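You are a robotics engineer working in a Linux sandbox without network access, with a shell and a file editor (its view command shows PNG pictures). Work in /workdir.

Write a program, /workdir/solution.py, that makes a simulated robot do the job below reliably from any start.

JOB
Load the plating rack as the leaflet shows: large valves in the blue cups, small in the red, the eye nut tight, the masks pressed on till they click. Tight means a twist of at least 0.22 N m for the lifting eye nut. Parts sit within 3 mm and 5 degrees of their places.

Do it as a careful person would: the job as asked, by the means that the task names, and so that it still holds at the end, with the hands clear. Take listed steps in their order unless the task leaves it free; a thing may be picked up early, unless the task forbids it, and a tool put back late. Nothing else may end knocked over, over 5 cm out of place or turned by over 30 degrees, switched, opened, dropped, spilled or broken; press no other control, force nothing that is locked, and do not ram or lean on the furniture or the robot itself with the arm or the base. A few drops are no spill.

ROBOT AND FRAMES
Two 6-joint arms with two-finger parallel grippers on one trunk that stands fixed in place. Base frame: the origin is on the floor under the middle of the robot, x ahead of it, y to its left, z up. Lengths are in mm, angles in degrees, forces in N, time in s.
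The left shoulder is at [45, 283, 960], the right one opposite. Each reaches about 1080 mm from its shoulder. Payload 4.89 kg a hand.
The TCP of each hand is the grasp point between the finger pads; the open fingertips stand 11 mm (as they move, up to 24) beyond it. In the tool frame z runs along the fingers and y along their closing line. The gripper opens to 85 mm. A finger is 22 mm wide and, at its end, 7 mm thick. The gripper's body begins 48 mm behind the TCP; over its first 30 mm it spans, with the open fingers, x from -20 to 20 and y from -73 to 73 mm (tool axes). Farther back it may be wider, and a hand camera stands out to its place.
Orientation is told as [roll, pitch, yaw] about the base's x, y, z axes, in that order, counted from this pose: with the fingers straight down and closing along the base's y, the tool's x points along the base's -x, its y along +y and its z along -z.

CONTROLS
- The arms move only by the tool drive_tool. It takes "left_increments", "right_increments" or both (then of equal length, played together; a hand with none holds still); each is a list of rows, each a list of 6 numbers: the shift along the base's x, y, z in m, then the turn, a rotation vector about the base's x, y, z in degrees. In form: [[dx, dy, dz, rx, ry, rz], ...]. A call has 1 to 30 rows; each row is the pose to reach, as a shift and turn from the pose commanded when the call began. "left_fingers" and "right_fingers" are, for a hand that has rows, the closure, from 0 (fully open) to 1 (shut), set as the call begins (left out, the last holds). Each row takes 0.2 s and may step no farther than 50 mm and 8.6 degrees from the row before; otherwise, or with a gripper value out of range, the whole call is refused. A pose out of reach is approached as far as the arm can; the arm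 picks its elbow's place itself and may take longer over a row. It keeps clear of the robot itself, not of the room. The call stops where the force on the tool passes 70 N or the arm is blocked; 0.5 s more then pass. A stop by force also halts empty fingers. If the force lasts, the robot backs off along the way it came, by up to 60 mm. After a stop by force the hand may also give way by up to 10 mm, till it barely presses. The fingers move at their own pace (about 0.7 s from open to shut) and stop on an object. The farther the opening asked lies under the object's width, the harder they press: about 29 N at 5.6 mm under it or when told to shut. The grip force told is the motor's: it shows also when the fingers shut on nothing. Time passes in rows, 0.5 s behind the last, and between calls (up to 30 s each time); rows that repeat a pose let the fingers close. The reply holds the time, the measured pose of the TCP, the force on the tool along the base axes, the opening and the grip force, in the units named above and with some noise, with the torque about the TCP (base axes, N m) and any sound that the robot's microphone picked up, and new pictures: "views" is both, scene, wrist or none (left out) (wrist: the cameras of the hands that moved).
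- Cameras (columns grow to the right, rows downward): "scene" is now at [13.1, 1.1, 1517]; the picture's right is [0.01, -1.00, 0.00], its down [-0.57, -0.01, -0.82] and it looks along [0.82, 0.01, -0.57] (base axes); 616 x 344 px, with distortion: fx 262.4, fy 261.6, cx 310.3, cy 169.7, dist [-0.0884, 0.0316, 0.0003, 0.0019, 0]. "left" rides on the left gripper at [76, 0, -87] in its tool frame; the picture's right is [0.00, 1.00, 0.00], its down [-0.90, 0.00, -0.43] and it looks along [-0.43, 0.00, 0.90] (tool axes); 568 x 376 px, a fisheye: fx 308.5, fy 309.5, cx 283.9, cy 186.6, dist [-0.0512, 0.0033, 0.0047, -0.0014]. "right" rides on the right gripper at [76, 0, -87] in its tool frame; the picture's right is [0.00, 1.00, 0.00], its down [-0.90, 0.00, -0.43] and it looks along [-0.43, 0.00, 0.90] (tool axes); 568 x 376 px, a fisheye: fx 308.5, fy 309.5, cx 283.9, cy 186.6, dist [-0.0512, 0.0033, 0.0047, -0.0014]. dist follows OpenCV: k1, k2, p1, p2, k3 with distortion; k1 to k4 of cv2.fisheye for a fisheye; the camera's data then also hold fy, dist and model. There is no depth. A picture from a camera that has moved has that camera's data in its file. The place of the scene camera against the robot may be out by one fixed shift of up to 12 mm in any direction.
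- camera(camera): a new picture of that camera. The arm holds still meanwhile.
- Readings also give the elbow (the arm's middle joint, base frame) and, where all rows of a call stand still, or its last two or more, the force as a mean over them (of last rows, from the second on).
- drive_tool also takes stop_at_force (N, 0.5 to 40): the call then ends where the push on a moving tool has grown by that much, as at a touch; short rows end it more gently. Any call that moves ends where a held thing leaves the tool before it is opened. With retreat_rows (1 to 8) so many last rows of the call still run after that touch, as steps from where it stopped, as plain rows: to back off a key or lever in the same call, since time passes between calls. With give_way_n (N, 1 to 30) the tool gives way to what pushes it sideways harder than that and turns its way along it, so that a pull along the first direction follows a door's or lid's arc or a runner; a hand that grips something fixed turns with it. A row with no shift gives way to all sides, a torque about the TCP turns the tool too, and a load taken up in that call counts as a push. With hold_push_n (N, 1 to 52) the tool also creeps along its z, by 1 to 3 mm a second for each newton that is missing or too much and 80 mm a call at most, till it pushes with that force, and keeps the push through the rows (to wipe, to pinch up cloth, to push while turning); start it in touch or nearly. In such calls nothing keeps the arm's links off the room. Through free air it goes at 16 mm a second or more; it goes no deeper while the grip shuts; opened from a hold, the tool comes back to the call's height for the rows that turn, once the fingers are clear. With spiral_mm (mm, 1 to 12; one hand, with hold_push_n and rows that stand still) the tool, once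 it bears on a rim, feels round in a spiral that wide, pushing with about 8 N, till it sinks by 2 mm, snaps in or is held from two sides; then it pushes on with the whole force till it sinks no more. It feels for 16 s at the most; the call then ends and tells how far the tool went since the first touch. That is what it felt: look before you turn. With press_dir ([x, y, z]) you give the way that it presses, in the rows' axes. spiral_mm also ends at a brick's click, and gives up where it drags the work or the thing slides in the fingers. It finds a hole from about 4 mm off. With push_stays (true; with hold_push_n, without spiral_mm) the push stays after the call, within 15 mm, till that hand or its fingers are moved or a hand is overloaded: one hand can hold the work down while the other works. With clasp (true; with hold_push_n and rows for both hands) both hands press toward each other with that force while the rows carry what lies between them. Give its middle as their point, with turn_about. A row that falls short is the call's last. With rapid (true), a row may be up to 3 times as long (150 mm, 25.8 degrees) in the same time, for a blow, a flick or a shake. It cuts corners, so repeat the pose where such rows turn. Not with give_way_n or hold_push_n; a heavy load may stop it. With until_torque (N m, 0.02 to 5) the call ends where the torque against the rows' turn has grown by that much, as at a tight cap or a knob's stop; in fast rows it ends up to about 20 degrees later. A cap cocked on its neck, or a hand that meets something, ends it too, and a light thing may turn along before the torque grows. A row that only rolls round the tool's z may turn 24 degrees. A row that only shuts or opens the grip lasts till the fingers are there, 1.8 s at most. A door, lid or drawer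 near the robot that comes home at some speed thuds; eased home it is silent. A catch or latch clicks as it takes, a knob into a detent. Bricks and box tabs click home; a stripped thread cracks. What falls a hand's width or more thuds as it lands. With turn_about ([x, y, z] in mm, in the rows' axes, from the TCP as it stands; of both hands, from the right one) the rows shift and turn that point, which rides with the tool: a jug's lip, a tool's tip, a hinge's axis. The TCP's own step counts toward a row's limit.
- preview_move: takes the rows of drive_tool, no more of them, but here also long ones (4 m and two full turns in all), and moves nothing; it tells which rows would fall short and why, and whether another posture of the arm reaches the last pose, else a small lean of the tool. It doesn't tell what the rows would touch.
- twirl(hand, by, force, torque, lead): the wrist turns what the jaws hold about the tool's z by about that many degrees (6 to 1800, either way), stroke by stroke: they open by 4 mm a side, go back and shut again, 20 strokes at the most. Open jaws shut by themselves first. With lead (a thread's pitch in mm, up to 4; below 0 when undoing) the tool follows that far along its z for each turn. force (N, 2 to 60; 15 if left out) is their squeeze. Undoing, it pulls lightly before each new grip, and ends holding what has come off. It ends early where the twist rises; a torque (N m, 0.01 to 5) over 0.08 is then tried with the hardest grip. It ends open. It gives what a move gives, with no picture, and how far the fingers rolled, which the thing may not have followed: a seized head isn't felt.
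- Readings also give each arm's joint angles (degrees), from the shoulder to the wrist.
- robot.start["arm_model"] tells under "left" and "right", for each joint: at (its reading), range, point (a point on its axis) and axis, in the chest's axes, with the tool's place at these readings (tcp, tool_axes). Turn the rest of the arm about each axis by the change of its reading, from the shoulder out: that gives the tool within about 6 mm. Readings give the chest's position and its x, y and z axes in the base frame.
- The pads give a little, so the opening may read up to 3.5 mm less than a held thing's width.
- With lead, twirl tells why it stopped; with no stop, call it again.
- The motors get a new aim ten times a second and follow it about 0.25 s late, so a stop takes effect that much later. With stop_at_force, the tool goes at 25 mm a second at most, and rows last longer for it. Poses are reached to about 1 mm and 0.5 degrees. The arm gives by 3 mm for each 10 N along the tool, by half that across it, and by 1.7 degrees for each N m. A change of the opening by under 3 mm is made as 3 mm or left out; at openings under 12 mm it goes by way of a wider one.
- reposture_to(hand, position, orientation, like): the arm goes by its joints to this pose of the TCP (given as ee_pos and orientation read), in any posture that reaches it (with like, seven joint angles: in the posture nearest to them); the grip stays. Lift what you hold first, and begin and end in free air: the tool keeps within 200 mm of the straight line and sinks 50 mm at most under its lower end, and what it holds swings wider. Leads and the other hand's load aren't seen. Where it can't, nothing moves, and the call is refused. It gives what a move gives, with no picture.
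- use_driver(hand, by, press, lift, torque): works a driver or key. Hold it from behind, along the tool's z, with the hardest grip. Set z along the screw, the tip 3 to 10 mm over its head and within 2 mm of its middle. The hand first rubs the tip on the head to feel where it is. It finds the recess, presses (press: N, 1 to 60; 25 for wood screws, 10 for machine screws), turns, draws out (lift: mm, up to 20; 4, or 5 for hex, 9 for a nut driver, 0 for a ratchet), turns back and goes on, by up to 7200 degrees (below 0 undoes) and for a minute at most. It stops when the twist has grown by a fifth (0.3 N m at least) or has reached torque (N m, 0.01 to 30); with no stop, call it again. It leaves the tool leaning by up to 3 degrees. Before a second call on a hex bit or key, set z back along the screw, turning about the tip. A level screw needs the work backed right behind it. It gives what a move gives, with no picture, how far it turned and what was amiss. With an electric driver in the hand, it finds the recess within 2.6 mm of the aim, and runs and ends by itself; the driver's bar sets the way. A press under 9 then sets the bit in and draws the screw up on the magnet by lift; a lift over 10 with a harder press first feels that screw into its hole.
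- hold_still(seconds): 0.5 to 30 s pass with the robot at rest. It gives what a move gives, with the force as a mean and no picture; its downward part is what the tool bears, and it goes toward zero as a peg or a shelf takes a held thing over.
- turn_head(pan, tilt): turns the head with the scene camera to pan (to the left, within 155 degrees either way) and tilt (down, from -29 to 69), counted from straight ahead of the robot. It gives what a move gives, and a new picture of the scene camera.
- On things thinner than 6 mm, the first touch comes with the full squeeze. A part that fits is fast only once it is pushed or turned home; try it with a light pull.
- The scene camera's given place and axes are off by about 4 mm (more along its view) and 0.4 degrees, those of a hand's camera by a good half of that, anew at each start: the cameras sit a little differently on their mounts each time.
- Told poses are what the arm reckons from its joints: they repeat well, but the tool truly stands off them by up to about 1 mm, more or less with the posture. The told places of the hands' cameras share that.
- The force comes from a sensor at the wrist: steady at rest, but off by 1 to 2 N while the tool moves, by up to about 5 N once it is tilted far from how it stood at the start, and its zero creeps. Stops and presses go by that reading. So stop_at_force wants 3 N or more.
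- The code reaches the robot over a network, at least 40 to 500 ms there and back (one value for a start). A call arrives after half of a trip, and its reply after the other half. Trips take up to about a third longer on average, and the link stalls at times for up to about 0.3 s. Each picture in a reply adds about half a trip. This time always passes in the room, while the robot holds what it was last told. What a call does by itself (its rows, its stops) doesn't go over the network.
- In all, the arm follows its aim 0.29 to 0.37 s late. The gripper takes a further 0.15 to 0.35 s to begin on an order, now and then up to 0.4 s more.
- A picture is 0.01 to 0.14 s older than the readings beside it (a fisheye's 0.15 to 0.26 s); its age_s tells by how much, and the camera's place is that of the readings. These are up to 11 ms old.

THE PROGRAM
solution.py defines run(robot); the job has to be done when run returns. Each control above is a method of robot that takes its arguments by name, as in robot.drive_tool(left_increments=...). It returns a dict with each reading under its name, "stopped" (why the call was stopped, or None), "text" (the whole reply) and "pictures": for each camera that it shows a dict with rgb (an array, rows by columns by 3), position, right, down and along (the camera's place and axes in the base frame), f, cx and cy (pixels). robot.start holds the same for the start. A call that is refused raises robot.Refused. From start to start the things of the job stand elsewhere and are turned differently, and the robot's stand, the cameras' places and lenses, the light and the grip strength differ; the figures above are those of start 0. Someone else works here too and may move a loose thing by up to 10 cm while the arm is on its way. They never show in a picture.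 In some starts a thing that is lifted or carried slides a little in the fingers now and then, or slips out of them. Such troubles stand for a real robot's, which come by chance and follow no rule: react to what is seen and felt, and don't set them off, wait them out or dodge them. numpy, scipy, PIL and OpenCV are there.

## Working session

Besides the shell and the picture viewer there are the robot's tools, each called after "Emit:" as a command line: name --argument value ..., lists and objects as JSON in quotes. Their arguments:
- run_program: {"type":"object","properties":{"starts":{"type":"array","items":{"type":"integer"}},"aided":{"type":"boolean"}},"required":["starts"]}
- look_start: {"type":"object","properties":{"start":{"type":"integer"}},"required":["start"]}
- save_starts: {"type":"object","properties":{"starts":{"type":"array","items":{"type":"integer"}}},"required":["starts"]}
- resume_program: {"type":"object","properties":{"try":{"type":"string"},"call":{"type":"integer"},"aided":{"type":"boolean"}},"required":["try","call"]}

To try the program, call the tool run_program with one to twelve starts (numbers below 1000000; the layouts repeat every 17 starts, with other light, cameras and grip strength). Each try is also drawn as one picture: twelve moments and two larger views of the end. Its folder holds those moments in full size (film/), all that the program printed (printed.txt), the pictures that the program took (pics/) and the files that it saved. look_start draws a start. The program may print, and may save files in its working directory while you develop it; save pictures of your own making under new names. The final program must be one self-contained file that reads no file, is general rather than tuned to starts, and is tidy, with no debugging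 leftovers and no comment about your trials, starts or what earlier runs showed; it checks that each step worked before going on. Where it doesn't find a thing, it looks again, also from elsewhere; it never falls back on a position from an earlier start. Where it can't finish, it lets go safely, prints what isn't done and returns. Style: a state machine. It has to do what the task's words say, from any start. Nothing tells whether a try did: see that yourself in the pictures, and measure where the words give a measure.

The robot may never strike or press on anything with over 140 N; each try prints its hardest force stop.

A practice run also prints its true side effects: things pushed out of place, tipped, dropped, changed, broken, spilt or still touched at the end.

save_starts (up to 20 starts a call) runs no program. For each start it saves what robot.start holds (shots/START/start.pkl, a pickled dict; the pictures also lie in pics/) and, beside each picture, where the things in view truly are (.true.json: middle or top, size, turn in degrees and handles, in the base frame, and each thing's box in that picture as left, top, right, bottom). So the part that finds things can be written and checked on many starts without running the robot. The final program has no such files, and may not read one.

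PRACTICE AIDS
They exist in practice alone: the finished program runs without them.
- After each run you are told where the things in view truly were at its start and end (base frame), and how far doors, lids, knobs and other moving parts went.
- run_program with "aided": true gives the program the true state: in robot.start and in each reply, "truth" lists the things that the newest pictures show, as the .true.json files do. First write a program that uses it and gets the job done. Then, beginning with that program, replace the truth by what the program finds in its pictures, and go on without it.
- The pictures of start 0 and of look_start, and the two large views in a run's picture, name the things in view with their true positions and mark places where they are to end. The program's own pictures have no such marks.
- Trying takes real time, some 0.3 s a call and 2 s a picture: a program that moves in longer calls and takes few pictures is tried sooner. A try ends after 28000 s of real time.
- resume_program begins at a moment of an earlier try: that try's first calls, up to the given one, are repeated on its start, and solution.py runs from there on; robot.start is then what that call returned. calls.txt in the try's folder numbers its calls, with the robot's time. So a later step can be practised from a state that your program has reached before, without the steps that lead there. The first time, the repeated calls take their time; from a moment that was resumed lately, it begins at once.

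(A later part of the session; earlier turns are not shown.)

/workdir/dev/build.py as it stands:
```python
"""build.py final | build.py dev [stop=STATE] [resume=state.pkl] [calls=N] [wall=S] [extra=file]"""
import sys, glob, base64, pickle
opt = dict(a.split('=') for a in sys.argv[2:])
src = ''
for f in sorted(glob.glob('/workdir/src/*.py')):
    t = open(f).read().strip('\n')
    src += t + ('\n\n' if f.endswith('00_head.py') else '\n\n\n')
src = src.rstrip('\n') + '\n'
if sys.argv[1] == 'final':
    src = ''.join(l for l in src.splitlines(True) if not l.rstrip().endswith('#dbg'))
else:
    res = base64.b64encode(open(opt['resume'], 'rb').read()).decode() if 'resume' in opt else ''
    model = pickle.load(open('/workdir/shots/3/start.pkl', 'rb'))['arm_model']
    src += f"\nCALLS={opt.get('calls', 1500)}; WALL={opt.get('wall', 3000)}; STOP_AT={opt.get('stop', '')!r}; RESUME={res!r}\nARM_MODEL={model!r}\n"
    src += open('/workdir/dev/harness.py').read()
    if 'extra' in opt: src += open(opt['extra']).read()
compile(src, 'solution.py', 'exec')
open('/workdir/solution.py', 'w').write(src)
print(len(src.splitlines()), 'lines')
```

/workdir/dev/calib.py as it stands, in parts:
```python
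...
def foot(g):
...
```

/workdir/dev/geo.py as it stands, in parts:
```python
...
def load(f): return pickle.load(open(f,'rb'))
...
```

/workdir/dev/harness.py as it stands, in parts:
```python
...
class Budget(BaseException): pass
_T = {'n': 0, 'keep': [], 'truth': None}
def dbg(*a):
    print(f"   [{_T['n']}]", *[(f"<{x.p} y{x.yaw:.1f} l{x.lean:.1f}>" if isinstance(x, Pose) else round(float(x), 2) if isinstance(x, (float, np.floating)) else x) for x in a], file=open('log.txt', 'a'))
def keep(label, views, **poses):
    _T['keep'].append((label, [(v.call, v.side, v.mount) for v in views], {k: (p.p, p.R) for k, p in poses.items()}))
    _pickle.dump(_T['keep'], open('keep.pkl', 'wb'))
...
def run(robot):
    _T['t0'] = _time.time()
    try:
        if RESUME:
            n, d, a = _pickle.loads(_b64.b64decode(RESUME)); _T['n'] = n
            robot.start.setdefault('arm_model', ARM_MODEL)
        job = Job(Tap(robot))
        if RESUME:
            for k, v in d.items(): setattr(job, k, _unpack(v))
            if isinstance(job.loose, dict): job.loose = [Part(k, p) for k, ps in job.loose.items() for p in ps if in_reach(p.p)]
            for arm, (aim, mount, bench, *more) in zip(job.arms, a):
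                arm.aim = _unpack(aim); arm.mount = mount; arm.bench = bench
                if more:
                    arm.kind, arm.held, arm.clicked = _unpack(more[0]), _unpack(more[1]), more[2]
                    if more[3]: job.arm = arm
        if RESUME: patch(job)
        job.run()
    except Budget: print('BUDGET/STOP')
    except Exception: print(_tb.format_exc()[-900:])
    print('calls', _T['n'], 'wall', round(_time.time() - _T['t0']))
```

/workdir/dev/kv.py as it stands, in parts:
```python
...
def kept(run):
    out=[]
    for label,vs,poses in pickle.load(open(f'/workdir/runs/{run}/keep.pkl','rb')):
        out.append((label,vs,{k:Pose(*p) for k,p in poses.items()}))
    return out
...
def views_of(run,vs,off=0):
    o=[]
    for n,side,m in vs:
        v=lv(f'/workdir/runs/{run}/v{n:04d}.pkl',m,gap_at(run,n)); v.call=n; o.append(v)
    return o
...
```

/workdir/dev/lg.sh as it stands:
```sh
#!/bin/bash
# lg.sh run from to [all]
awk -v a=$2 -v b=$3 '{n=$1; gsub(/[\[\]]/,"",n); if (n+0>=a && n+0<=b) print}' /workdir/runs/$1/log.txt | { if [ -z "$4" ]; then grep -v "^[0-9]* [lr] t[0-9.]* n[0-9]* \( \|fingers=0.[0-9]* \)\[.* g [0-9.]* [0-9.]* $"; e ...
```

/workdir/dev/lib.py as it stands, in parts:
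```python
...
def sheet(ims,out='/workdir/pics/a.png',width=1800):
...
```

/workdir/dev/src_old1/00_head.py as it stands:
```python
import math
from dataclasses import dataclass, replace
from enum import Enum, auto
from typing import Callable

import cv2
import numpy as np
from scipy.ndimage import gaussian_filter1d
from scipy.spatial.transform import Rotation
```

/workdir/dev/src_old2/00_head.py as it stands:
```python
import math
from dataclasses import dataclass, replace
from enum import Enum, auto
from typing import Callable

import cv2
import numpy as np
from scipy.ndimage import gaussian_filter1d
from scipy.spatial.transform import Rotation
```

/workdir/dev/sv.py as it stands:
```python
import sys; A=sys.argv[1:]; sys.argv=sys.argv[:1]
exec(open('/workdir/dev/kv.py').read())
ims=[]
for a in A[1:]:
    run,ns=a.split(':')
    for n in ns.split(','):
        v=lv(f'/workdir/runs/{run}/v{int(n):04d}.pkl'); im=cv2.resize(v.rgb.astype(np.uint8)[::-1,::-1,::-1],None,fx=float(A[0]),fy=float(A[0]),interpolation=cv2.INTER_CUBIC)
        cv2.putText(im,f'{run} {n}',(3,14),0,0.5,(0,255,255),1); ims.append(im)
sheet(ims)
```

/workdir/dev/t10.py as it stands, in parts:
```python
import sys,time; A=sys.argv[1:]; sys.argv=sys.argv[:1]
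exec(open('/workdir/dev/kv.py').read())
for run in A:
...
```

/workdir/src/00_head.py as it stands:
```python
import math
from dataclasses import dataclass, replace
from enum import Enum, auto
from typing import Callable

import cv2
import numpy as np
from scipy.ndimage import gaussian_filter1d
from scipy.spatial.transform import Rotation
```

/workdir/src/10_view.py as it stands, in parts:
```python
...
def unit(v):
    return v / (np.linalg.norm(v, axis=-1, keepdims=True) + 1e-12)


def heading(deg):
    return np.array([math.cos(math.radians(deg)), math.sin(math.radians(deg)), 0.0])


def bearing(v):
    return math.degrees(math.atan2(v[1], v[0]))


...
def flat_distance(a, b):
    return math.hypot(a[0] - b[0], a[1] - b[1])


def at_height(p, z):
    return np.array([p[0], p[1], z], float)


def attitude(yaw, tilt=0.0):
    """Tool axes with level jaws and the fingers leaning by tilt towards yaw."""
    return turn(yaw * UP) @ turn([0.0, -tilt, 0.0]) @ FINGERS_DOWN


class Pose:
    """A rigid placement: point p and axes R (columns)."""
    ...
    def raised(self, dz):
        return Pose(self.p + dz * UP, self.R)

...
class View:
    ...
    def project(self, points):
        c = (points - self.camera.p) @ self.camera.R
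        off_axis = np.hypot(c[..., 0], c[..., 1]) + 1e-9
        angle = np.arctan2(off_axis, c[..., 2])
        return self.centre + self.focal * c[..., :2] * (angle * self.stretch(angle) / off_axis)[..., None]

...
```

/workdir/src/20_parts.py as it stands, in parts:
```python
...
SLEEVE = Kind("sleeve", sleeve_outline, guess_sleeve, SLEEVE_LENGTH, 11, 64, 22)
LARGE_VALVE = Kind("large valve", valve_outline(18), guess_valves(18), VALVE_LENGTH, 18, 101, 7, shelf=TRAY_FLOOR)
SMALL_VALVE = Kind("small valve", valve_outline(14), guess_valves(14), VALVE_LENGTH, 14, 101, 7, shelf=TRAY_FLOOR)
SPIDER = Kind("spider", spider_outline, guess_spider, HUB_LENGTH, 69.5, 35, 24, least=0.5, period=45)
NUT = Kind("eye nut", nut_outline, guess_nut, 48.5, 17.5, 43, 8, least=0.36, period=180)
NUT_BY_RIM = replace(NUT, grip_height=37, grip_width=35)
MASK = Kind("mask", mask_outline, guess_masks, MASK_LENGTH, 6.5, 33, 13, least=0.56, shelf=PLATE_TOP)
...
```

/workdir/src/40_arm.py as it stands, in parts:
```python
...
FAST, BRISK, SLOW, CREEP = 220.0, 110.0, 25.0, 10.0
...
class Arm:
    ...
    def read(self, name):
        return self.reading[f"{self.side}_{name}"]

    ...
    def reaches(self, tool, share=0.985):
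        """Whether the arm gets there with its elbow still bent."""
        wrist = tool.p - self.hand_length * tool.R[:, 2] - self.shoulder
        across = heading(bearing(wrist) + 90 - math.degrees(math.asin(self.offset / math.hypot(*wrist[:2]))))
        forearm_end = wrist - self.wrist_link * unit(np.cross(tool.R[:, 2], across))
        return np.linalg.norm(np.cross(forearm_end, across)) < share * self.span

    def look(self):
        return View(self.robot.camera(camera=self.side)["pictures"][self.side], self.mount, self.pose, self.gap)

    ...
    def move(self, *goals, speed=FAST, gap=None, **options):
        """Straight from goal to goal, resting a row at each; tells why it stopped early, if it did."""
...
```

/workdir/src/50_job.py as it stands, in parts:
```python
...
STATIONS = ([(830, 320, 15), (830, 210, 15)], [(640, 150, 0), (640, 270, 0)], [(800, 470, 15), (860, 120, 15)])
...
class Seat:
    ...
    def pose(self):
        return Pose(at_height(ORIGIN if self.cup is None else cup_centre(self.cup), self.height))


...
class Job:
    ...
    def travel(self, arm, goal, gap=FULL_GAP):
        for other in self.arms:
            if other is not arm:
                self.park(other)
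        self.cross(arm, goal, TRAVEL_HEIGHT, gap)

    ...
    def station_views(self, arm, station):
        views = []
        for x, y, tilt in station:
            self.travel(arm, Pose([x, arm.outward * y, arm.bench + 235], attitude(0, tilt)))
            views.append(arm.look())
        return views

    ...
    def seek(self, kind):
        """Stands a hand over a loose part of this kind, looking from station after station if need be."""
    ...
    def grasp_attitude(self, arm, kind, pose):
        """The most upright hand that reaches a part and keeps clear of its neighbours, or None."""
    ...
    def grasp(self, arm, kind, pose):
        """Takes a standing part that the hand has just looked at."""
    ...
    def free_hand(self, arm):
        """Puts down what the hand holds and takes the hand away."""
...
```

View /workdir/pics/a.png

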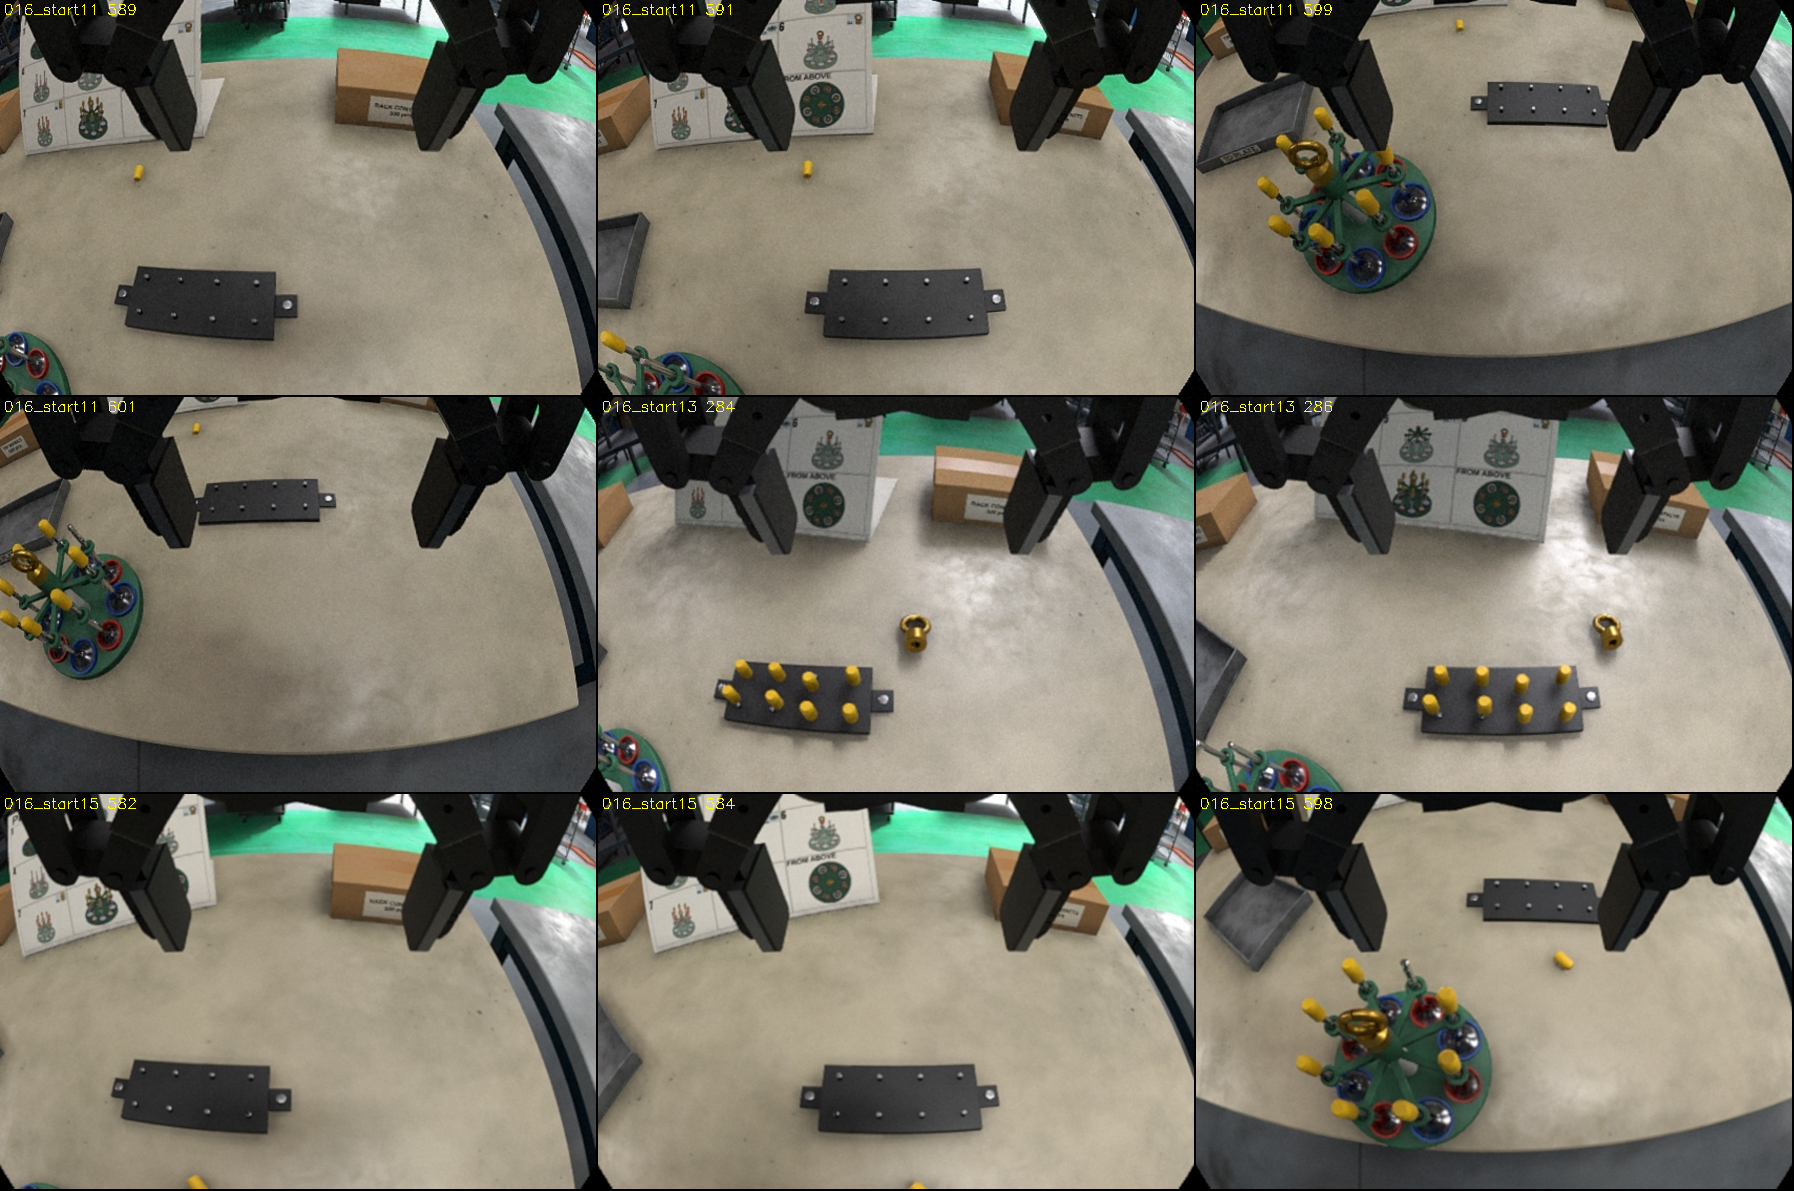

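```bash
cd /workdir; sed -i 's/        if RESUME: patch(job)/        patch(job)/' dev/harness.py; cat > dev/x_drop1.py <<'E'
def patch(job):
    def drop(kind, rng):
        try:
            part = job.seek(kind); arm = job.arm
            job.grasp(arm, NUT_BY_RIM if kind is NUT and job.grasp_attitude(arm, kind, part.pose) is None else kind, part.pose)
            level = arm.aim.p[2] - 16 - part.pose.p[2] + arm.bench + (166 if kind is MASK else 131)
            up = Pose(at_height(arm.aim.p, level), arm.aim.R)
            way = unit(at_height(job.foot.p - up.p, 0))
            if not arm.reaches(up): up = Pose(up.p + 50 * way, up.R)
            w = arm.kind.grip_width
            if rng.random() < 0.4:
                arm.move(up.raised(-rng.uniform(25, 50)), speed=BRISK); arm.kind = None
                arm.move(up, speed=BRISK, gap=w + 6); how = 'lift'
            else:
                s = rng.uniform(0, 110)
                arm.move(up, Pose(up.p + s * way, up.R), speed=BRISK); arm.kind = None
                arm.move(Pose(up.p + (s + 60) * way, up.R), speed=BRISK, gap=w + 6); how = f'carry {s:.0f}'
            job.travel(arm, Pose([830, arm.outward * 260, arm.bench + 235], attitude(0, 15)))
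            v = arm.look()
            dbg('DROP', kind.name, how, part.pose, [(t['name'][-10:], t['centre'], t['tilt']) for t in _T['truth'] if t['tilt'] > 3])
        except Trouble as t:
            dbg('TROUBLE', t); job.free_hand(job.arm)
    def shoot(arm):
        for station in STATIONS[:2]:
            keep('fallen survey', job.station_views(arm, station))
        seen = {tuple(t['centre']): t for t in _T['truth'] if t['tilt'] > 10 and t['centre'][1] * arm.outward > 0 and t['centre'][2] > 700}
        for c in list(seen)[:5]:
            c = np.array(c, float); views = []
            radial = bearing(c - arm.shoulder)
            for side in (-1, 1):
                for tilt in range(0, 56, 5):
                    R = attitude(radial, tilt)
                    goal = Pose(at_height(c, arm.bench + (150 if arm.outward > 0 else 95)) + side * 40 * R[:, 1] - 70 * math.tan(math.radians(tilt)) * heading(radial), R)
                    if arm.reaches(Pose(at_height(goal.p, 945), R)): break
                if flat_distance(goal.p, job.foot.p) < 170: goal = Pose(at_height(goal.p, arm.bench + 175), R)
                job.travel(arm, goal); views.append(arm.look())
            keep('fallen close', views, at=Pose(c))
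    def exp():
        rng = np.random.default_rng(int(job.foot.yaw * 100) % 1000)
        for kind in (SLEEVE, NUT, MASK, MASK, MASK, MASK, SPIDER): drop(kind, rng)
        shoot(job.arms[0])
        for kind in (LARGE_VALVE, SMALL_VALVE, LARGE_VALVE, SMALL_VALVE): drop(kind, rng)
        shoot(job.arms[1])
        for kind in (LARGE_VALVE, SMALL_VALVE, LARGE_VALVE, SMALL_VALVE): drop(kind, rng)
        shoot(job.arms[1])
        raise Budget()
    job.pick = exp
E
python dev/build.py dev calls=520 wall=1300 extra=dev/x_drop1.py; W=220 dev/lg.sh 016_start18 0 2000 | grep -B14 -A3 "TROUBLE" | cut -c1-200
```

```text
1473 lines
 [290] attitude [2.55 104.64 0.]
 [290] attitude [2.55 104.64 0.]
292 r t540.4 n9 stop_at=7 [674.9, -201.1, 783.8] [0.1, 0.1, 104.8] F [-0.3, 0.8, 1.1] Tz 0.04 g 24.1 0.1 
293 r t542.1 n1 fingers=1.0 [674.9, -201.1, 783.8] [0.1, 0.1, 104.8] F [-0.1, 0.9, 1.2] Tz 0.04 g 8.0 36.8 
 [294] STATE PLACE 10 wall 771
 [297] foot <[690.78 -0.74 740.54] y26.4 l0.0> 0.52
 [297] held eye nut <[689.71 -1.71 870.8] y25.7 l0.2> shift [0.25 -1.85 -0.11] 0.33 None
 [299] foot <[690.66 -0.55 740.15] y26.4 l0.0> 0.54
 [299] held eye nut <[691.64 -1.84 865.36] y23.1 l0.3> shift [0.72 -0.73 -0.03] 0.37 None
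301 r t554.4 n12 stop_at=4 [689.7, 1.5, 901.1] [0.0, -0.4, 110.3] F [-0.7, 0.6, 1.4] Tz 0.02 g 8.0 36.4 TOUCH6
 [301] nut over seat [-0.29 -0.22 13.4] [-0.7 0.6 1.4]
302 r t558.9 n18 hold_pu=4 until_t=0.15 [689.9, -0.6, 898.6] [-0.3, -0.5, -90.2] F [-1.5, -5.5, 3.2] Tz 0.02 g 8.0 35.3 
 [302] nut over seat [-0.09 -2.32 10.9] [-1.5 -5.5 3.2] [-0.4, 0.1, 0.02]
303 r t561.4 n8 stop_at=8 [689.8, -0.4, 903.1] [-0.4, -0.5, -90.0] F [-0.1, 0.2, 0.0] Tz 0.0 g 8.0 35.9 
 [303] TROUBLE PLACE the eye nut's thread has not caught
 [303] STATE RECOVER 10 wall 821
306 r t571.5 n26 stop_at=5 [675.4, -202.2, 793.9] [0.2, -0.3, -90.0] F [-0.3, 1.0, 0.6] Tz 0.04 g 8.0 35.4 
307 r t573.5 n8 stop_at=5 [675.6, -202.2, 786.9] [0.3, -0.3, -90.0] F [0.3, 0.9, 1.3] Tz 0.0 g 8.0 35.7 TOUCH6
```

Emit:
run_program --starts '[9,14]' --aided true

```text
start 9: the program ran to its end; ended at 0 s after 0 calls; force stops 0; side effects: none; picture: runs/017_start9/film.png
truly, at the start (base frame, mm): plating rack foot middle [873.0, 9.0, 798.0], turned -94.0 degrees; unplated intake valve middle [835.0, 339.0, 796.0], turned -81.0 degrees; unplated exhaust valve middle [851.0, 233.0, 796.0], turned -81.0 degrees; unplated intake valve middle [902.0, 295.0, 796.0], turned -81.0 degrees; unplated exhaust valve middle [843.0, 286.0, 796.0], turned -81.0 degrees; unplated intake valve middle [859.0, 179.0, 796.0], turned -81.0 degrees; unplated exhaust valve middle [894.0, 348.0, 796.0], turned -81.0 degrees; unplated intake valve middle [911.0, 242.0, 796.0], turned -81.0 degrees; unplated exhaust valve middle [919.0, 188.0, 796.0], turned -81.0 degrees; spacer sleeve middle [871.0, -340.0, 769.0], turned -70.0 degrees; stem spider middle [982.0, -193.0, 757.0], turned -83.0 degrees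; tip mask middle [834.0, -155.0, 759.0], turned -94.0 degrees; tip mask middle [839.0, -206.0, 759.0], turned -88.0 degrees; tip mask middle [841.0, -242.0, 759.0], turned -85.0 degrees; tip mask middle [835.0, -275.0, 759.0], turned -90.0 degrees; tip mask middle [864.0, -155.0, 759.0], turned -98.0 degrees
truly, at the end (base frame, mm): plating rack foot middle [873.0, 9.0, 798.0], turned -94.0 degrees; unplated intake valve middle [835.0, 339.0, 796.0], turned -81.0 degrees; unplated exhaust valve middle [851.0, 233.0, 796.0], turned -81.0 degrees; unplated intake valve middle [902.0, 295.0, 796.0], turned -81.0 degrees; unplated exhaust valve middle [843.0, 286.0, 796.0], turned -81.0 degrees; unplated intake valve middle [859.0, 179.0, 796.0], turned -81.0 degrees; unplated exhaust valve middle [894.0, 348.0, 796.0], turned -81.0 degrees; unplated intake valve middle [911.0, 242.0, 796.0], turned -81.0 degrees; unplated exhaust valve middle [919.0, 188.0, 796.0], turned -81.0 degrees; spacer sleeve middle [871.0, -340.0, 769.0], turned -70.0 degrees; stem spider middle [982.0, -193.0, 757.0], turned -83.0 degrees; tip mask middle [834.0, -155.0, 759.0], turned -94.0 degrees; tip mask middle [839.0, -206.0, 759.0], turned -88.0 degrees; tip mask middle [841.0, -242.0, 759.0], turned -85.0 degrees; tip mask middle [835.0, -275.0, 759.0], turned -90.0 degrees; tip mask middle [864.0, -155.0, 759.0], turned -98.0 degrees
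Traceback (most recent call last):
  File "solution.py", line 1423, in run
    job.run()
    ~~~~~~~^^
  File "solution.py", line 843, in run
    snapshot(self)  #dbg
    ~~~~~~~~^^^^^^
  File "solution.py", line 1403, in snapshot
    _pickle.dump((_T['n'], d, a), open(f"state_{_T['n']:04d}.pkl", 'wb'))
    ~~~~~~~~~~~~^^^^^^^^^^^^^^^^^^^^^^^^^^^^^^^^^^^^^^^^^^^^^^^^^^^^^^^^^
AttributeError: Can't get local object 'patch.<locals>.exp'

calls 0 wall 0

start 14: the program ran to its end; ended at 0 s after 0 calls; force stops 0; side effects: none; picture: runs/017_start14/film.png
truly, at the start (base frame, mm): plating rack foot middle [862.0, -1.0, 798.0], turned -89.0 degrees; unplated intake valve middle [814.0, 334.0, 796.0], turned -104.0 degrees; unplated exhaust valve middle [788.0, 229.0, 796.0], turned -104.0 degrees; unplated intake valve middle [859.0, 267.0, 796.0], turned -104.0 degrees; unplated exhaust valve middle [801.0, 281.0, 796.0], turned -104.0 degrees; unplated intake valve middle [775.0, 177.0, 796.0], turned -104.0 degrees; unplated exhaust valve middle [872.0, 319.0, 796.0], turned -104.0 degrees; unplated intake valve middle [846.0, 215.0, 796.0], turned -104.0 degrees; unplated exhaust valve middle [833.0, 162.0, 796.0], turned -104.0 degrees; spacer sleeve middle [985.0, -304.0, 769.0], turned -88.0 degrees; stem spider middle [977.0, -187.0, 757.0], turned -84.0 degrees; tip mask middle [837.0, -145.0, 759.0], turned -82.0 degrees; tip mask middle [843.0, -187.0, 759.0], turned -82.0 degrees; tip mask middle [846.0, -234.0, 759.0], turned -90.0 degrees; tip mask middle [835.0, -275.0, 759.0], turned -90.0 degrees; tip mask middle [866.0, -152.0, 759.0], turned -91.0 degrees
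truly, at the end (base frame, mm): plating rack foot middle [862.0, -1.0, 798.0], turned -89.0 degrees; unplated intake valve middle [814.0, 334.0, 796.0], turned -104.0 degrees; unplated exhaust valve middle [788.0, 229.0, 796.0], turned -104.0 degrees; unplated intake valve middle [859.0, 267.0, 796.0], turned -104.0 degrees; unplated exhaust valve middle [801.0, 281.0, 796.0], turned -104.0 degrees; unplated intake valve middle [775.0, 177.0, 796.0], turned -104.0 degrees; unplated exhaust valve middle [872.0, 319.0, 796.0], turned -104.0 degrees; unplated intake valve middle [846.0, 215.0, 796.0], turned -104.0 degrees; unplated exhaust valve middle [833.0, 162.0, 796.0], turned -104.0 degrees; spacer sleeve middle [985.0, -304.0, 769.0], turned -88.0 degrees; stem spider middle [977.0, -187.0, 757.0], turned -84.0 degrees; tip mask middle [837.0, -145.0, 759.0], turned -82.0 degrees; tip mask middle [843.0, -187.0, 759.0], turned -82.0 degrees; tip mask middle [846.0, -234.0, 759.0], turned -90.0 degrees; tip mask middle [835.0, -275.0, 759.0], turned -90.0 degrees; tip mask middle [866.0, -152.0, 759.0], turned -91.0 degrees
Traceback (most recent call last):
  File "solution.py", line 1423, in run
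    job.run()
    ~~~~~~~^^
  File "solution.py", line 843, in run
    snapshot(self)  #dbg
    ~~~~~~~~^^^^^^
  File "solution.py", line 1403, in snapshot
    _pickle.dump((_T['n'], d, a), open(f"state_{_T['n']:04d}.pkl", 'wb'))
    ~~~~~~~~~~~~^^^^^^^^^^^^^^^^^^^^^^^^^^^^^^^^^^^^^^^^^^^^^^^^^^^^^^^^^
AttributeError: Can't get local object 'patch.<locals>.exp'

calls 0 wall 0
```

```bash
cd /workdir; sed -i 's/    job.pick = exp/    Job.pick = lambda self: exp()/' dev/x_drop1.py; python dev/build.py dev calls=520 wall=1300 extra=dev/x_drop1.py
```

```text
1473 lines
```

Emit:
run_program --starts '[9,14]' --aided true

```text
start 9: the program ran to its end; ended at 525 s after 349 calls; force stops 0; side effects: pl valve3 was dropped, not set down; pl valve5 was dropped, not set down; pl valve0 was dropped, not set down; pl valve2 was dropped, not set down; pl spider was dropped, not set down; pl valve1 was dropped, not set down; picture: runs/018_start9/film.png
truly, at the start (base frame, mm): plating rack foot middle [873.0, 9.0, 798.0], turned -94.0 degrees; unplated intake valve middle [835.0, 339.0, 796.0], turned -81.0 degrees; unplated exhaust valve middle [851.0, 233.0, 796.0], turned -81.0 degrees; unplated intake valve middle [902.0, 295.0, 796.0], turned -81.0 degrees; unplated exhaust valve middle [843.0, 286.0, 796.0], turned -81.0 degrees; unplated intake valve middle [859.0, 179.0, 796.0], turned -81.0 degrees; unplated exhaust valve middle [894.0, 348.0, 796.0], turned -81.0 degrees; unplated intake valve middle [911.0, 242.0, 796.0], turned -81.0 degrees; unplated exhaust valve middle [919.0, 188.0, 796.0], turned -81.0 degrees; spacer sleeve middle [871.0, -340.0, 769.0], turned -70.0 degrees; stem spider middle [982.0, -193.0, 757.0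], turned -83.0 degrees; tip mask middle [834.0, -155.0, 759.0], turned -94.0 degrees; tip mask middle [839.0, -206.0, 759.0], turned -88.0 degrees; tip mask middle [841.0, -242.0, 759.0], turned -85.0 degrees; tip mask middle [835.0, -275.0, 759.0], turned -90.0 degrees; tip mask middle [864.0, -155.0, 759.0], turned -98.0 degrees
truly, at the end (base frame, mm): plating rack foot middle [689.0, -1.0, 798.0], turned -95.0 degrees; unplated intake valve middle [714.0, 240.0, 751.0], turned -84.0 degrees; unplated exhaust valve middle [846.0, 197.0, 761.0], turned -26.0 degrees; unplated intake valve middle [903.0, 295.0, 796.0], turned -86.0 degrees; unplated exhaust valve middle [888.0, 266.0, 753.0], turned -57.0 degrees; unplated intake valve middle [863.0, 178.0, 796.0], turned -94.0 degrees; unplated exhaust valve middle [867.0, 299.0, 796.0], turned -79.0 degrees; unplated intake valve middle [914.0, 240.0, 796.0], turned -96.0 degrees; unplated exhaust valve middle [848.0, 171.0, 761.0], turned 113.0 degrees; spacer sleeve middle [1007.0, -394.0, 751.0], turned -55.0 degrees; stem spider middle [959.0, -179.0, 757.0], turned -88.0 degrees; tip mask middle [834.0, -154.0, 759.0], turned -97.0 degrees; tip mask middle [762.0, -102.0, 751.0], turned -82.0 degrees; tip mask middle [990.0, -309.0, 747.0], turned 18.0 degrees; tip mask middle [851.0, -290.0, 754.0], turned -130.0 degrees; tip mask middle [864.0, -155.0, 759.0], turned -98.0 degrees
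BUDGET/STOP
calls 349 wall 534

start 14: the program ran to its end; ended at 523 s after 355 calls; force stops 0; side effects: pl sleeve on the floor; pl valve7 was dropped, not set down; pl valve5 was dropped, not set down; pl eye was dropped, not set down; pl valve1 was dropped, not set down; pl valve2 was dropped, not set down; picture: runs/018_start14/film.png
truly, at the start (base frame, mm): plating rack foot middle [862.0, -1.0, 798.0], turned -89.0 degrees; unplated intake valve middle [814.0, 334.0, 796.0], turned -104.0 degrees; unplated exhaust valve middle [788.0, 229.0, 796.0], turned -104.0 degrees; unplated intake valve middle [859.0, 267.0, 796.0], turned -104.0 degrees; unplated exhaust valve middle [801.0, 281.0, 796.0], turned -104.0 degrees; unplated intake valve middle [775.0, 177.0, 796.0], turned -104.0 degrees; unplated exhaust valve middle [872.0, 319.0, 796.0], turned -104.0 degrees; unplated intake valve middle [846.0, 215.0, 796.0], turned -104.0 degrees; unplated exhaust valve middle [833.0, 162.0, 796.0], turned -104.0 degrees; spacer sleeve middle [985.0, -304.0, 769.0], turned -88.0 degrees; stem spider middle [977.0, -187.0, 757.0], turned -84.0 degrees; tip mask middle [837.0, -145.0, 759.0], turned -82.0 degrees; tip mask middle [843.0, -187.0, 759.0], turned -82.0 degrees; tip mask middle [846.0, -234.0, 759.0], turned -90.0 degrees; tip mask middle [835.0, -275.0, 759.0], turned -90.0 degrees; tip mask middle [866.0, -152.0, 759.0], turned -91.0 degrees
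truly, at the end (base frame, mm): plating rack foot middle [693.0, 2.0, 798.0], turned -90.0 degrees; unplated intake valve middle [815.0, 334.0, 796.0], turned -122.0 degrees; unplated exhaust valve middle [728.0, 34.0, 762.0], turned 157.0 degrees; unplated intake valve middle [822.0, 87.0, 760.0], turned -178.0 degrees; unplated exhaust valve middle [800.0, 281.0, 796.0], turned -119.0 degrees; unplated intake valve middle [775.0, 177.0, 796.0], turned -93.0 degrees; unplated exhaust valve middle [845.0, 268.0, 796.0], turned -128.0 degrees; unplated intake valve middle [848.0, 214.0, 796.0], turned -103.0 degrees; unplated exhaust valve middle [908.0, 203.0, 748.0], turned -3.0 degrees; stem spider middle [947.0, -162.0, 761.0], turned -84.0 degrees; tip mask middle [764.0, -85.0, 747.0], turned -129.0 degrees; tip mask middle [843.0, -187.0, 759.0], turned -82.0 degrees; tip mask middle [846.0, -470.0, 747.0], turned 113.0 degrees; tip mask middle [806.0, -253.0, 747.0], turned -90.0 degrees; tip mask middle [784.0, -80.0, 747.0], turned -136.0 degrees; tip mask middle [685.0, -226.0, 747.0], turned -26.0 degrees
BUDGET/STOP
calls 355 wall 529
```

```bash
cd /workdir; for r in 9 14; do grep -E "DROP|TROUBLE" runs/018_start$r/log.txt | tr -s ' ' | sed 's/\.0//g; s/y[-0-9.]* l[0-9.]*>//' | awk '{n=split($0,a,"\\), \\("); print substr($0,1,index($0,"[(")), n, "last:", a[n]}' | cut -c1-170; done; python - <<'E'
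import pickle
for r in (9,14):
    print(r,[(l[7:],[v[0] for v in vs]) for l,vs,_ in pickle.load(open(f'runs/018_start{r}/keep.pkl','rb')) if l.startswith('fallen')])
E
```

```text
 [64] DROP sleeve lift <[ 8717 -338.65 741. ]  [ 1 last:  [64] DROP sleeve lift <[ 8717 -338.65 741. ]  [('cer sleeve', [925, -293, 751], 90)]
 [78] DROP eye nut lift <[ 996.41 -346.6 741. ]  [ 1 last:  [78] DROP eye nut lift <[ 996.41 -346.6 741. ]  [('cer sleeve', [925, -293, 751], 90)]
 [91] DROP mask carry 96 <[ 838.94 -204.92 749. ]  [ 1 last:  [91] DROP mask carry 96 <[ 838.94 -204.92 749. ]  [('cer sleeve', [925, -293, 751], 90)]
 [105] DROP mask lift <[ 8351 -273.78 749. ]  [ 2 last: 'tip mask', [851, -290, 754], 90)]
 [118] DROP mask lift <[ 834.33 -153.97 749. ]  [ 2 last: 'tip mask', [851, -290, 754], 90)]
 [131] DROP mask lift <[ 840.91 -241.4 749. ]  [ 3 last: 'tip mask', [851, -290, 754], 90)]
 [145] DROP spider carry 40 <[ 981.58 -191.25 741. ]  [ 3 last: 'tip mask', [851, -290, 754], 90)]
 [195] DROP large valve lift <[9021 293.92 744.7 ]  [ 3 last: 'tip mask', [851, -290, 754], 90)]
 [208] DROP small valve carry 107 <[850.59 231.67 744.7 ]  [ 4 last: 'tip mask', [851, -290, 754], 90)]
 [221] DROP large valve lift <[858.7 178.18 744.7 ]  [ 4 last: 'tip mask', [851, -290, 754], 90)]
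 [234] DROP small valve carry 107 <[917.8 186.86 744.7 ]  [ 5 last: 'tip mask', [851, -290, 754], 90)]
 [271] DROP large valve lift <[910.37 240.5 744.7 ]  [ 5 last: 'tip mask', [851, -290, 754], 90)]
 [284] DROP small valve carry 41 <[842.5 284.96 744.7 ]  [ 6 last: 'tip mask', [851, -290, 754], 90)]
 [297] DROP large valve carry 98 <[834.64 337.79 744.7 ]  [ 7 last: 'tip mask', [851, -290, 754], 90)]
 [310] DROP small valve carry 45 <[893.79 347.25 744.7 ]  [ 7 last: 'tip mask', [851, -290, 754], 90)]
 [64] DROP sleeve carry 58 <[ 985.4 -304.23 739.9 ]  [ 1 last:  [64] DROP sleeve carry 58 <[ 985.4 -304.23 739.9 ]  [('cer sleeve', [1005, -303, 751], 90)]
 1 last:  [78] DROP eye nut carry 20 <[1056.35 -330.4 739.9 ]  []
 [91] DROP mask carry 52 <[ 8477 -234.1 747.9 ]  [ 1 last:  [91] DROP mask carry 52 <[ 8477 -234.1 747.9 ]  [('tip mask', [825, -420, 747], 90)]
 [105] DROP mask carry 83 <[ 866.61 -1515 747.9 ]  [ 2 last: 'tip mask', [784, -80, 747], 90)]
 [118] DROP mask carry 7 <[ 835.43 -274.57 747.9 ]  [ 2 last: 'tip mask', [784, -80, 747], 90)]
 [131] DROP mask lift <[ 8381 -144.6 747.9 ]  [ 3 last: 'tip mask', [784, -80, 747], 90)]
 [145] DROP spider carry 10 <[ 977.1 -186.74 739.9 ]  [ 5 last: 'tip mask', [784, -80, 747], 90)]
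 [203] DROP large valve lift <[775.92 177.36 744.6 ]  [ 5 last: 'tip mask', [784, -80, 747], 90)]
 [216] DROP small valve carry 93 <[788.95 229.58 744.6 ]  [ 6 last: 'tip mask', [784, -80, 747], 90)]
 [229] DROP large valve carry 94 <[860.31 267.67 744.6 ]  [ 7 last: 'tip mask', [784, -80, 747], 90)]
 [242] DROP small valve carry 41 <[836.63 164.63 740.6 ]  [ 8 last: 'tip mask', [784, -80, 747], 90)]
 [287] DROP large valve lift <[8477 2157 744.6 ]  [ 8 last: 'tip mask', [784, -80, 747], 90)]
 1 last:  [297] TROUBLE the part has slipped out of the fingers
 [311] DROP large valve lift <[815.11 334.41 744.6 ]  [ 8 last: 'tip mask', [784, -80, 747], 90)]
 [324] DROP small valve carry 34 <[873.21 3203 744.6 ]  [ 8 last: 'tip mask', [784, -80, 747], 90)]
9 [('survey', [147, 149]), ('survey', [151, 153]), ('close', [156, 160]), ('close', [164, 168]), ('close', [172, 176]), ('survey', [236, 238]), ('survey', [240, 242]), ('close', [245, 249]), ('close', [253, 257]), ('survey', [312, 314]), ('survey', [316, 318]), ('close', [321, 325]), ('close', [329, 333]), ('close', [337, 341]), ('close', [345, 349])]
14 [('survey', [147, 149]), ('survey', [151, 153]), ('close', [156, 160]), ('close', [164, 168]), ('close', [172, 176]), ('close', [180, 184]), ('survey', [244, 246]), ('survey', [248, 250]), ('close', [253, 257]), ('close', [261, 265]), ('close', [269, 273]), ('survey', [326, 328]), ('survey', [330, 332]), ('close', [335, 339]), ('close', [343, 347]), ('close', [351, 355])]
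```

```bash
cd /workdir; python dev/sv.py 1.05 018_start9:147,151,312,314,316 018_start14:147,151,326,328
```

```text
(no output)
```

View /workdir/pics/a.png

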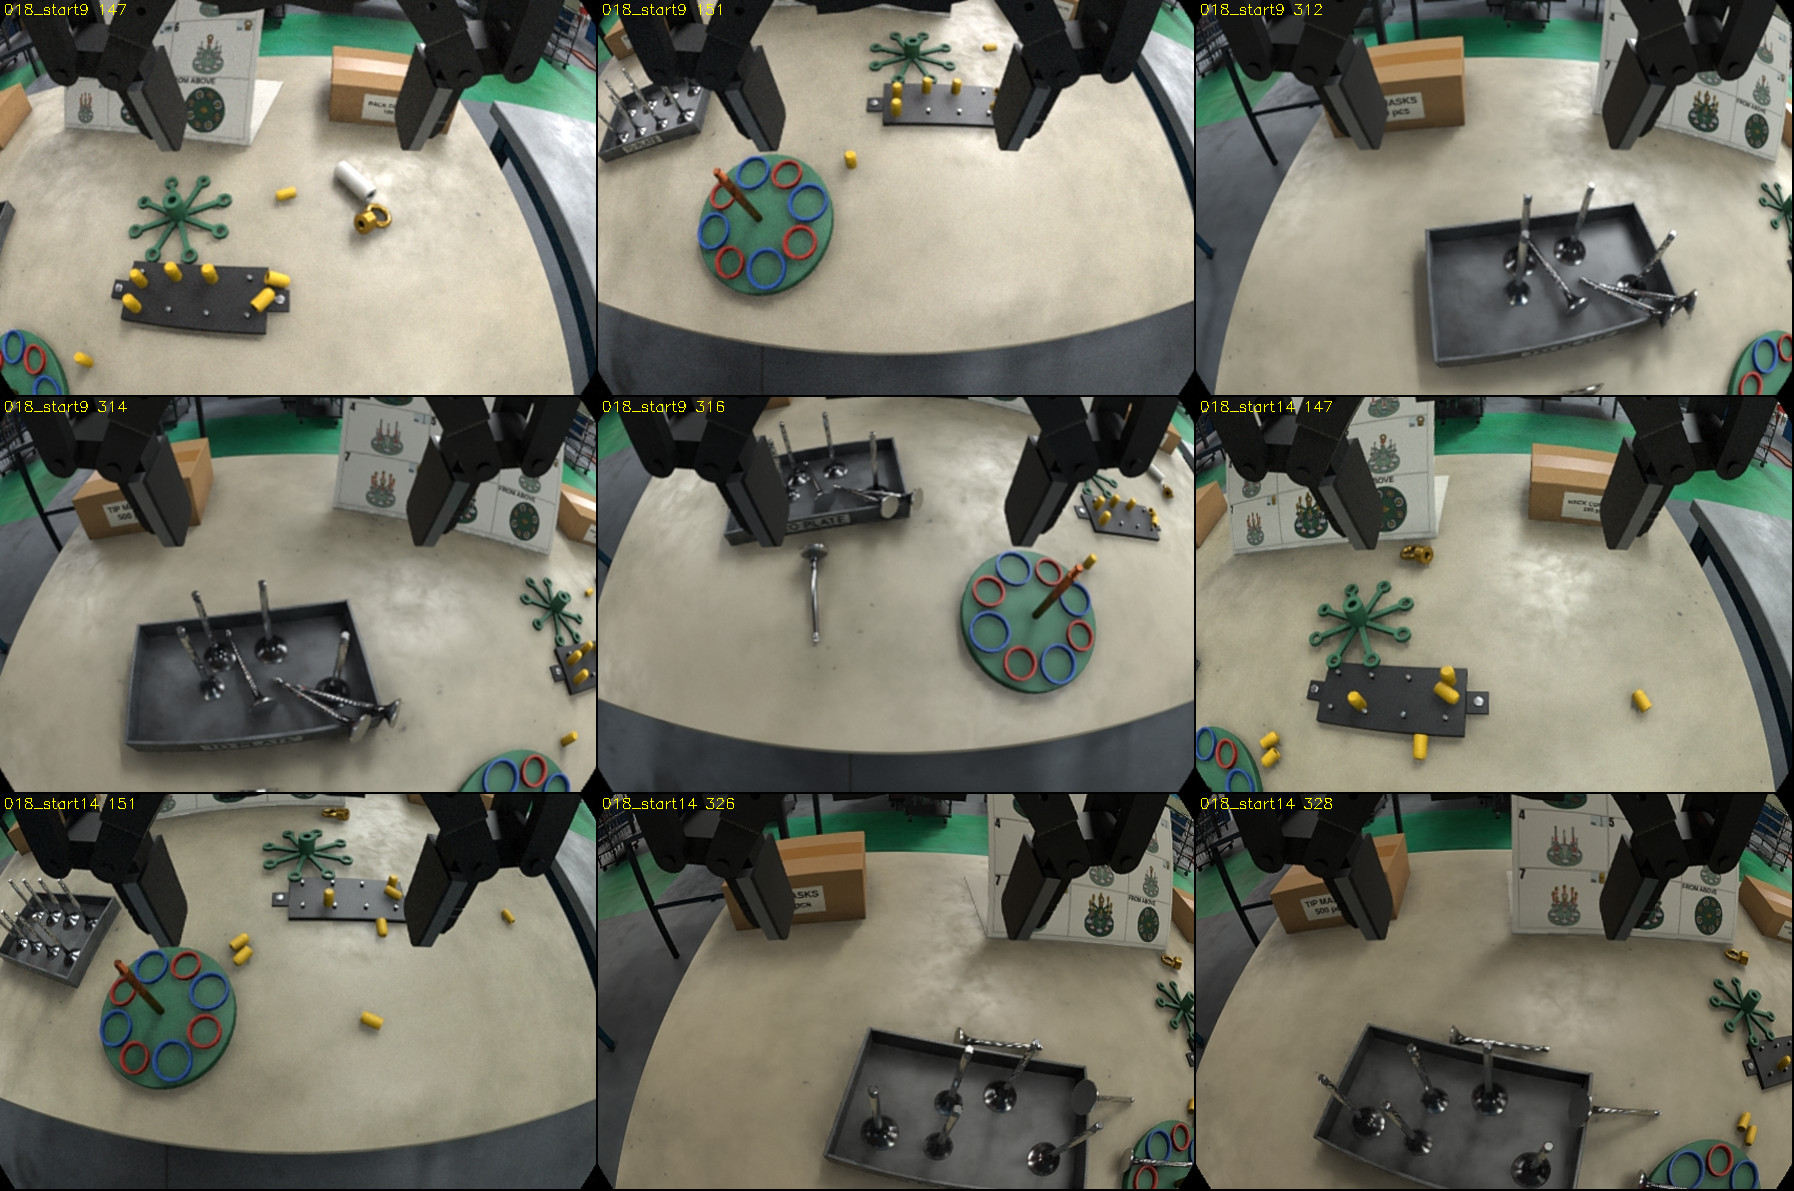

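```bash
cd /workdir; cat > dev/crops.py <<'E'
import sys; A=sys.argv[1:]; sys.argv=sys.argv[:1]
exec(open('/workdir/dev/kv.py').read())
ims=[]; half=int(A[0]); sc=float(A[1])
for a in A[2:]:
    run,ns=a.split(':'); ns=[int(n) for n in ns.split(',')]
    for label,vs,P in kept(run):
        if vs[0][0] in ns:
            for v in views_of(run,vs):
                c=v.project((P.get('at') or P['part']).p).astype(int)
                big=cv2.copyMakeBorder(v.rgb.astype(np.uint8),300,300,300,300,0)
                im=cv2.resize(big[c[1]+300-half:c[1]+300+half,c[0]+300-half:c[0]+300+half][::-1,::-1,::-1],None,fx=sc,fy=sc,interpolation=cv2.INTER_CUBIC)
                cv2.putText(im,f'{run[-7:]} {v.call}',(3,14),0,0.5,(0,255,255),1); ims.append(im)
sheet(ims)
E
python dev/crops.py 55 2.7 018_start9:156,164,172 018_start14:156,164,172,180 014_start6:680,691
```

```text
(no output)
```

View /workdir/pics/a.png

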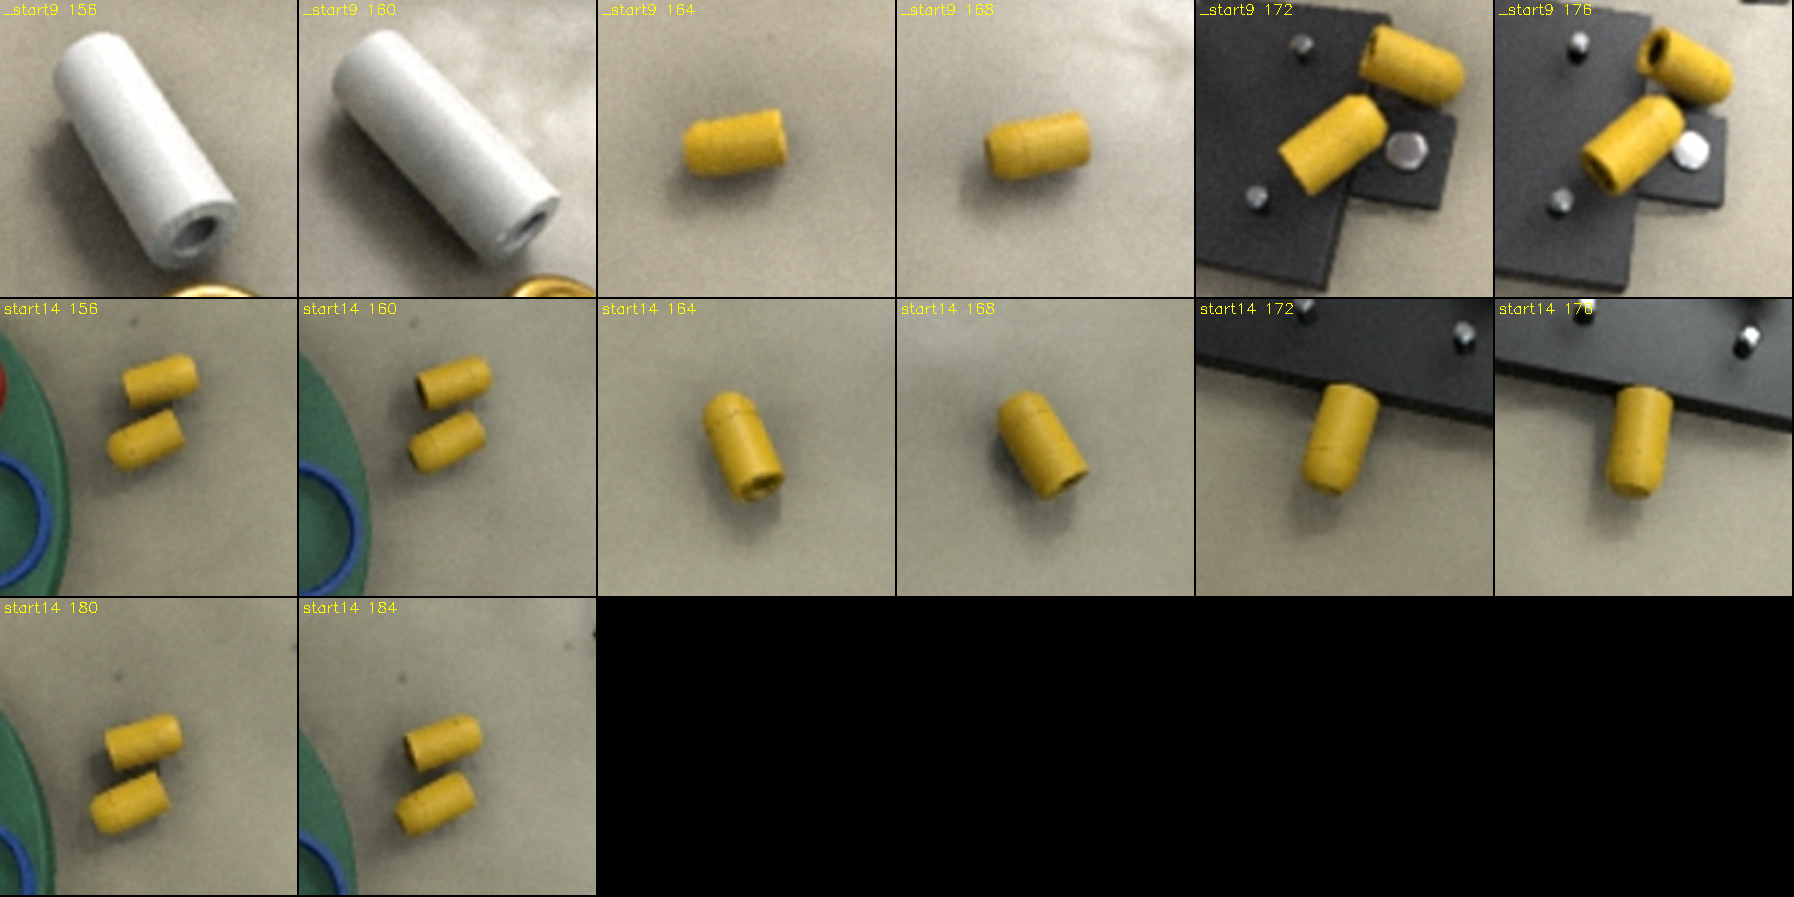

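```bash
cd /workdir; python dev/crops.py 110 2.0 018_start9:321,329,337,345 018_start14:335,343,351
```

```text
(no output)
```

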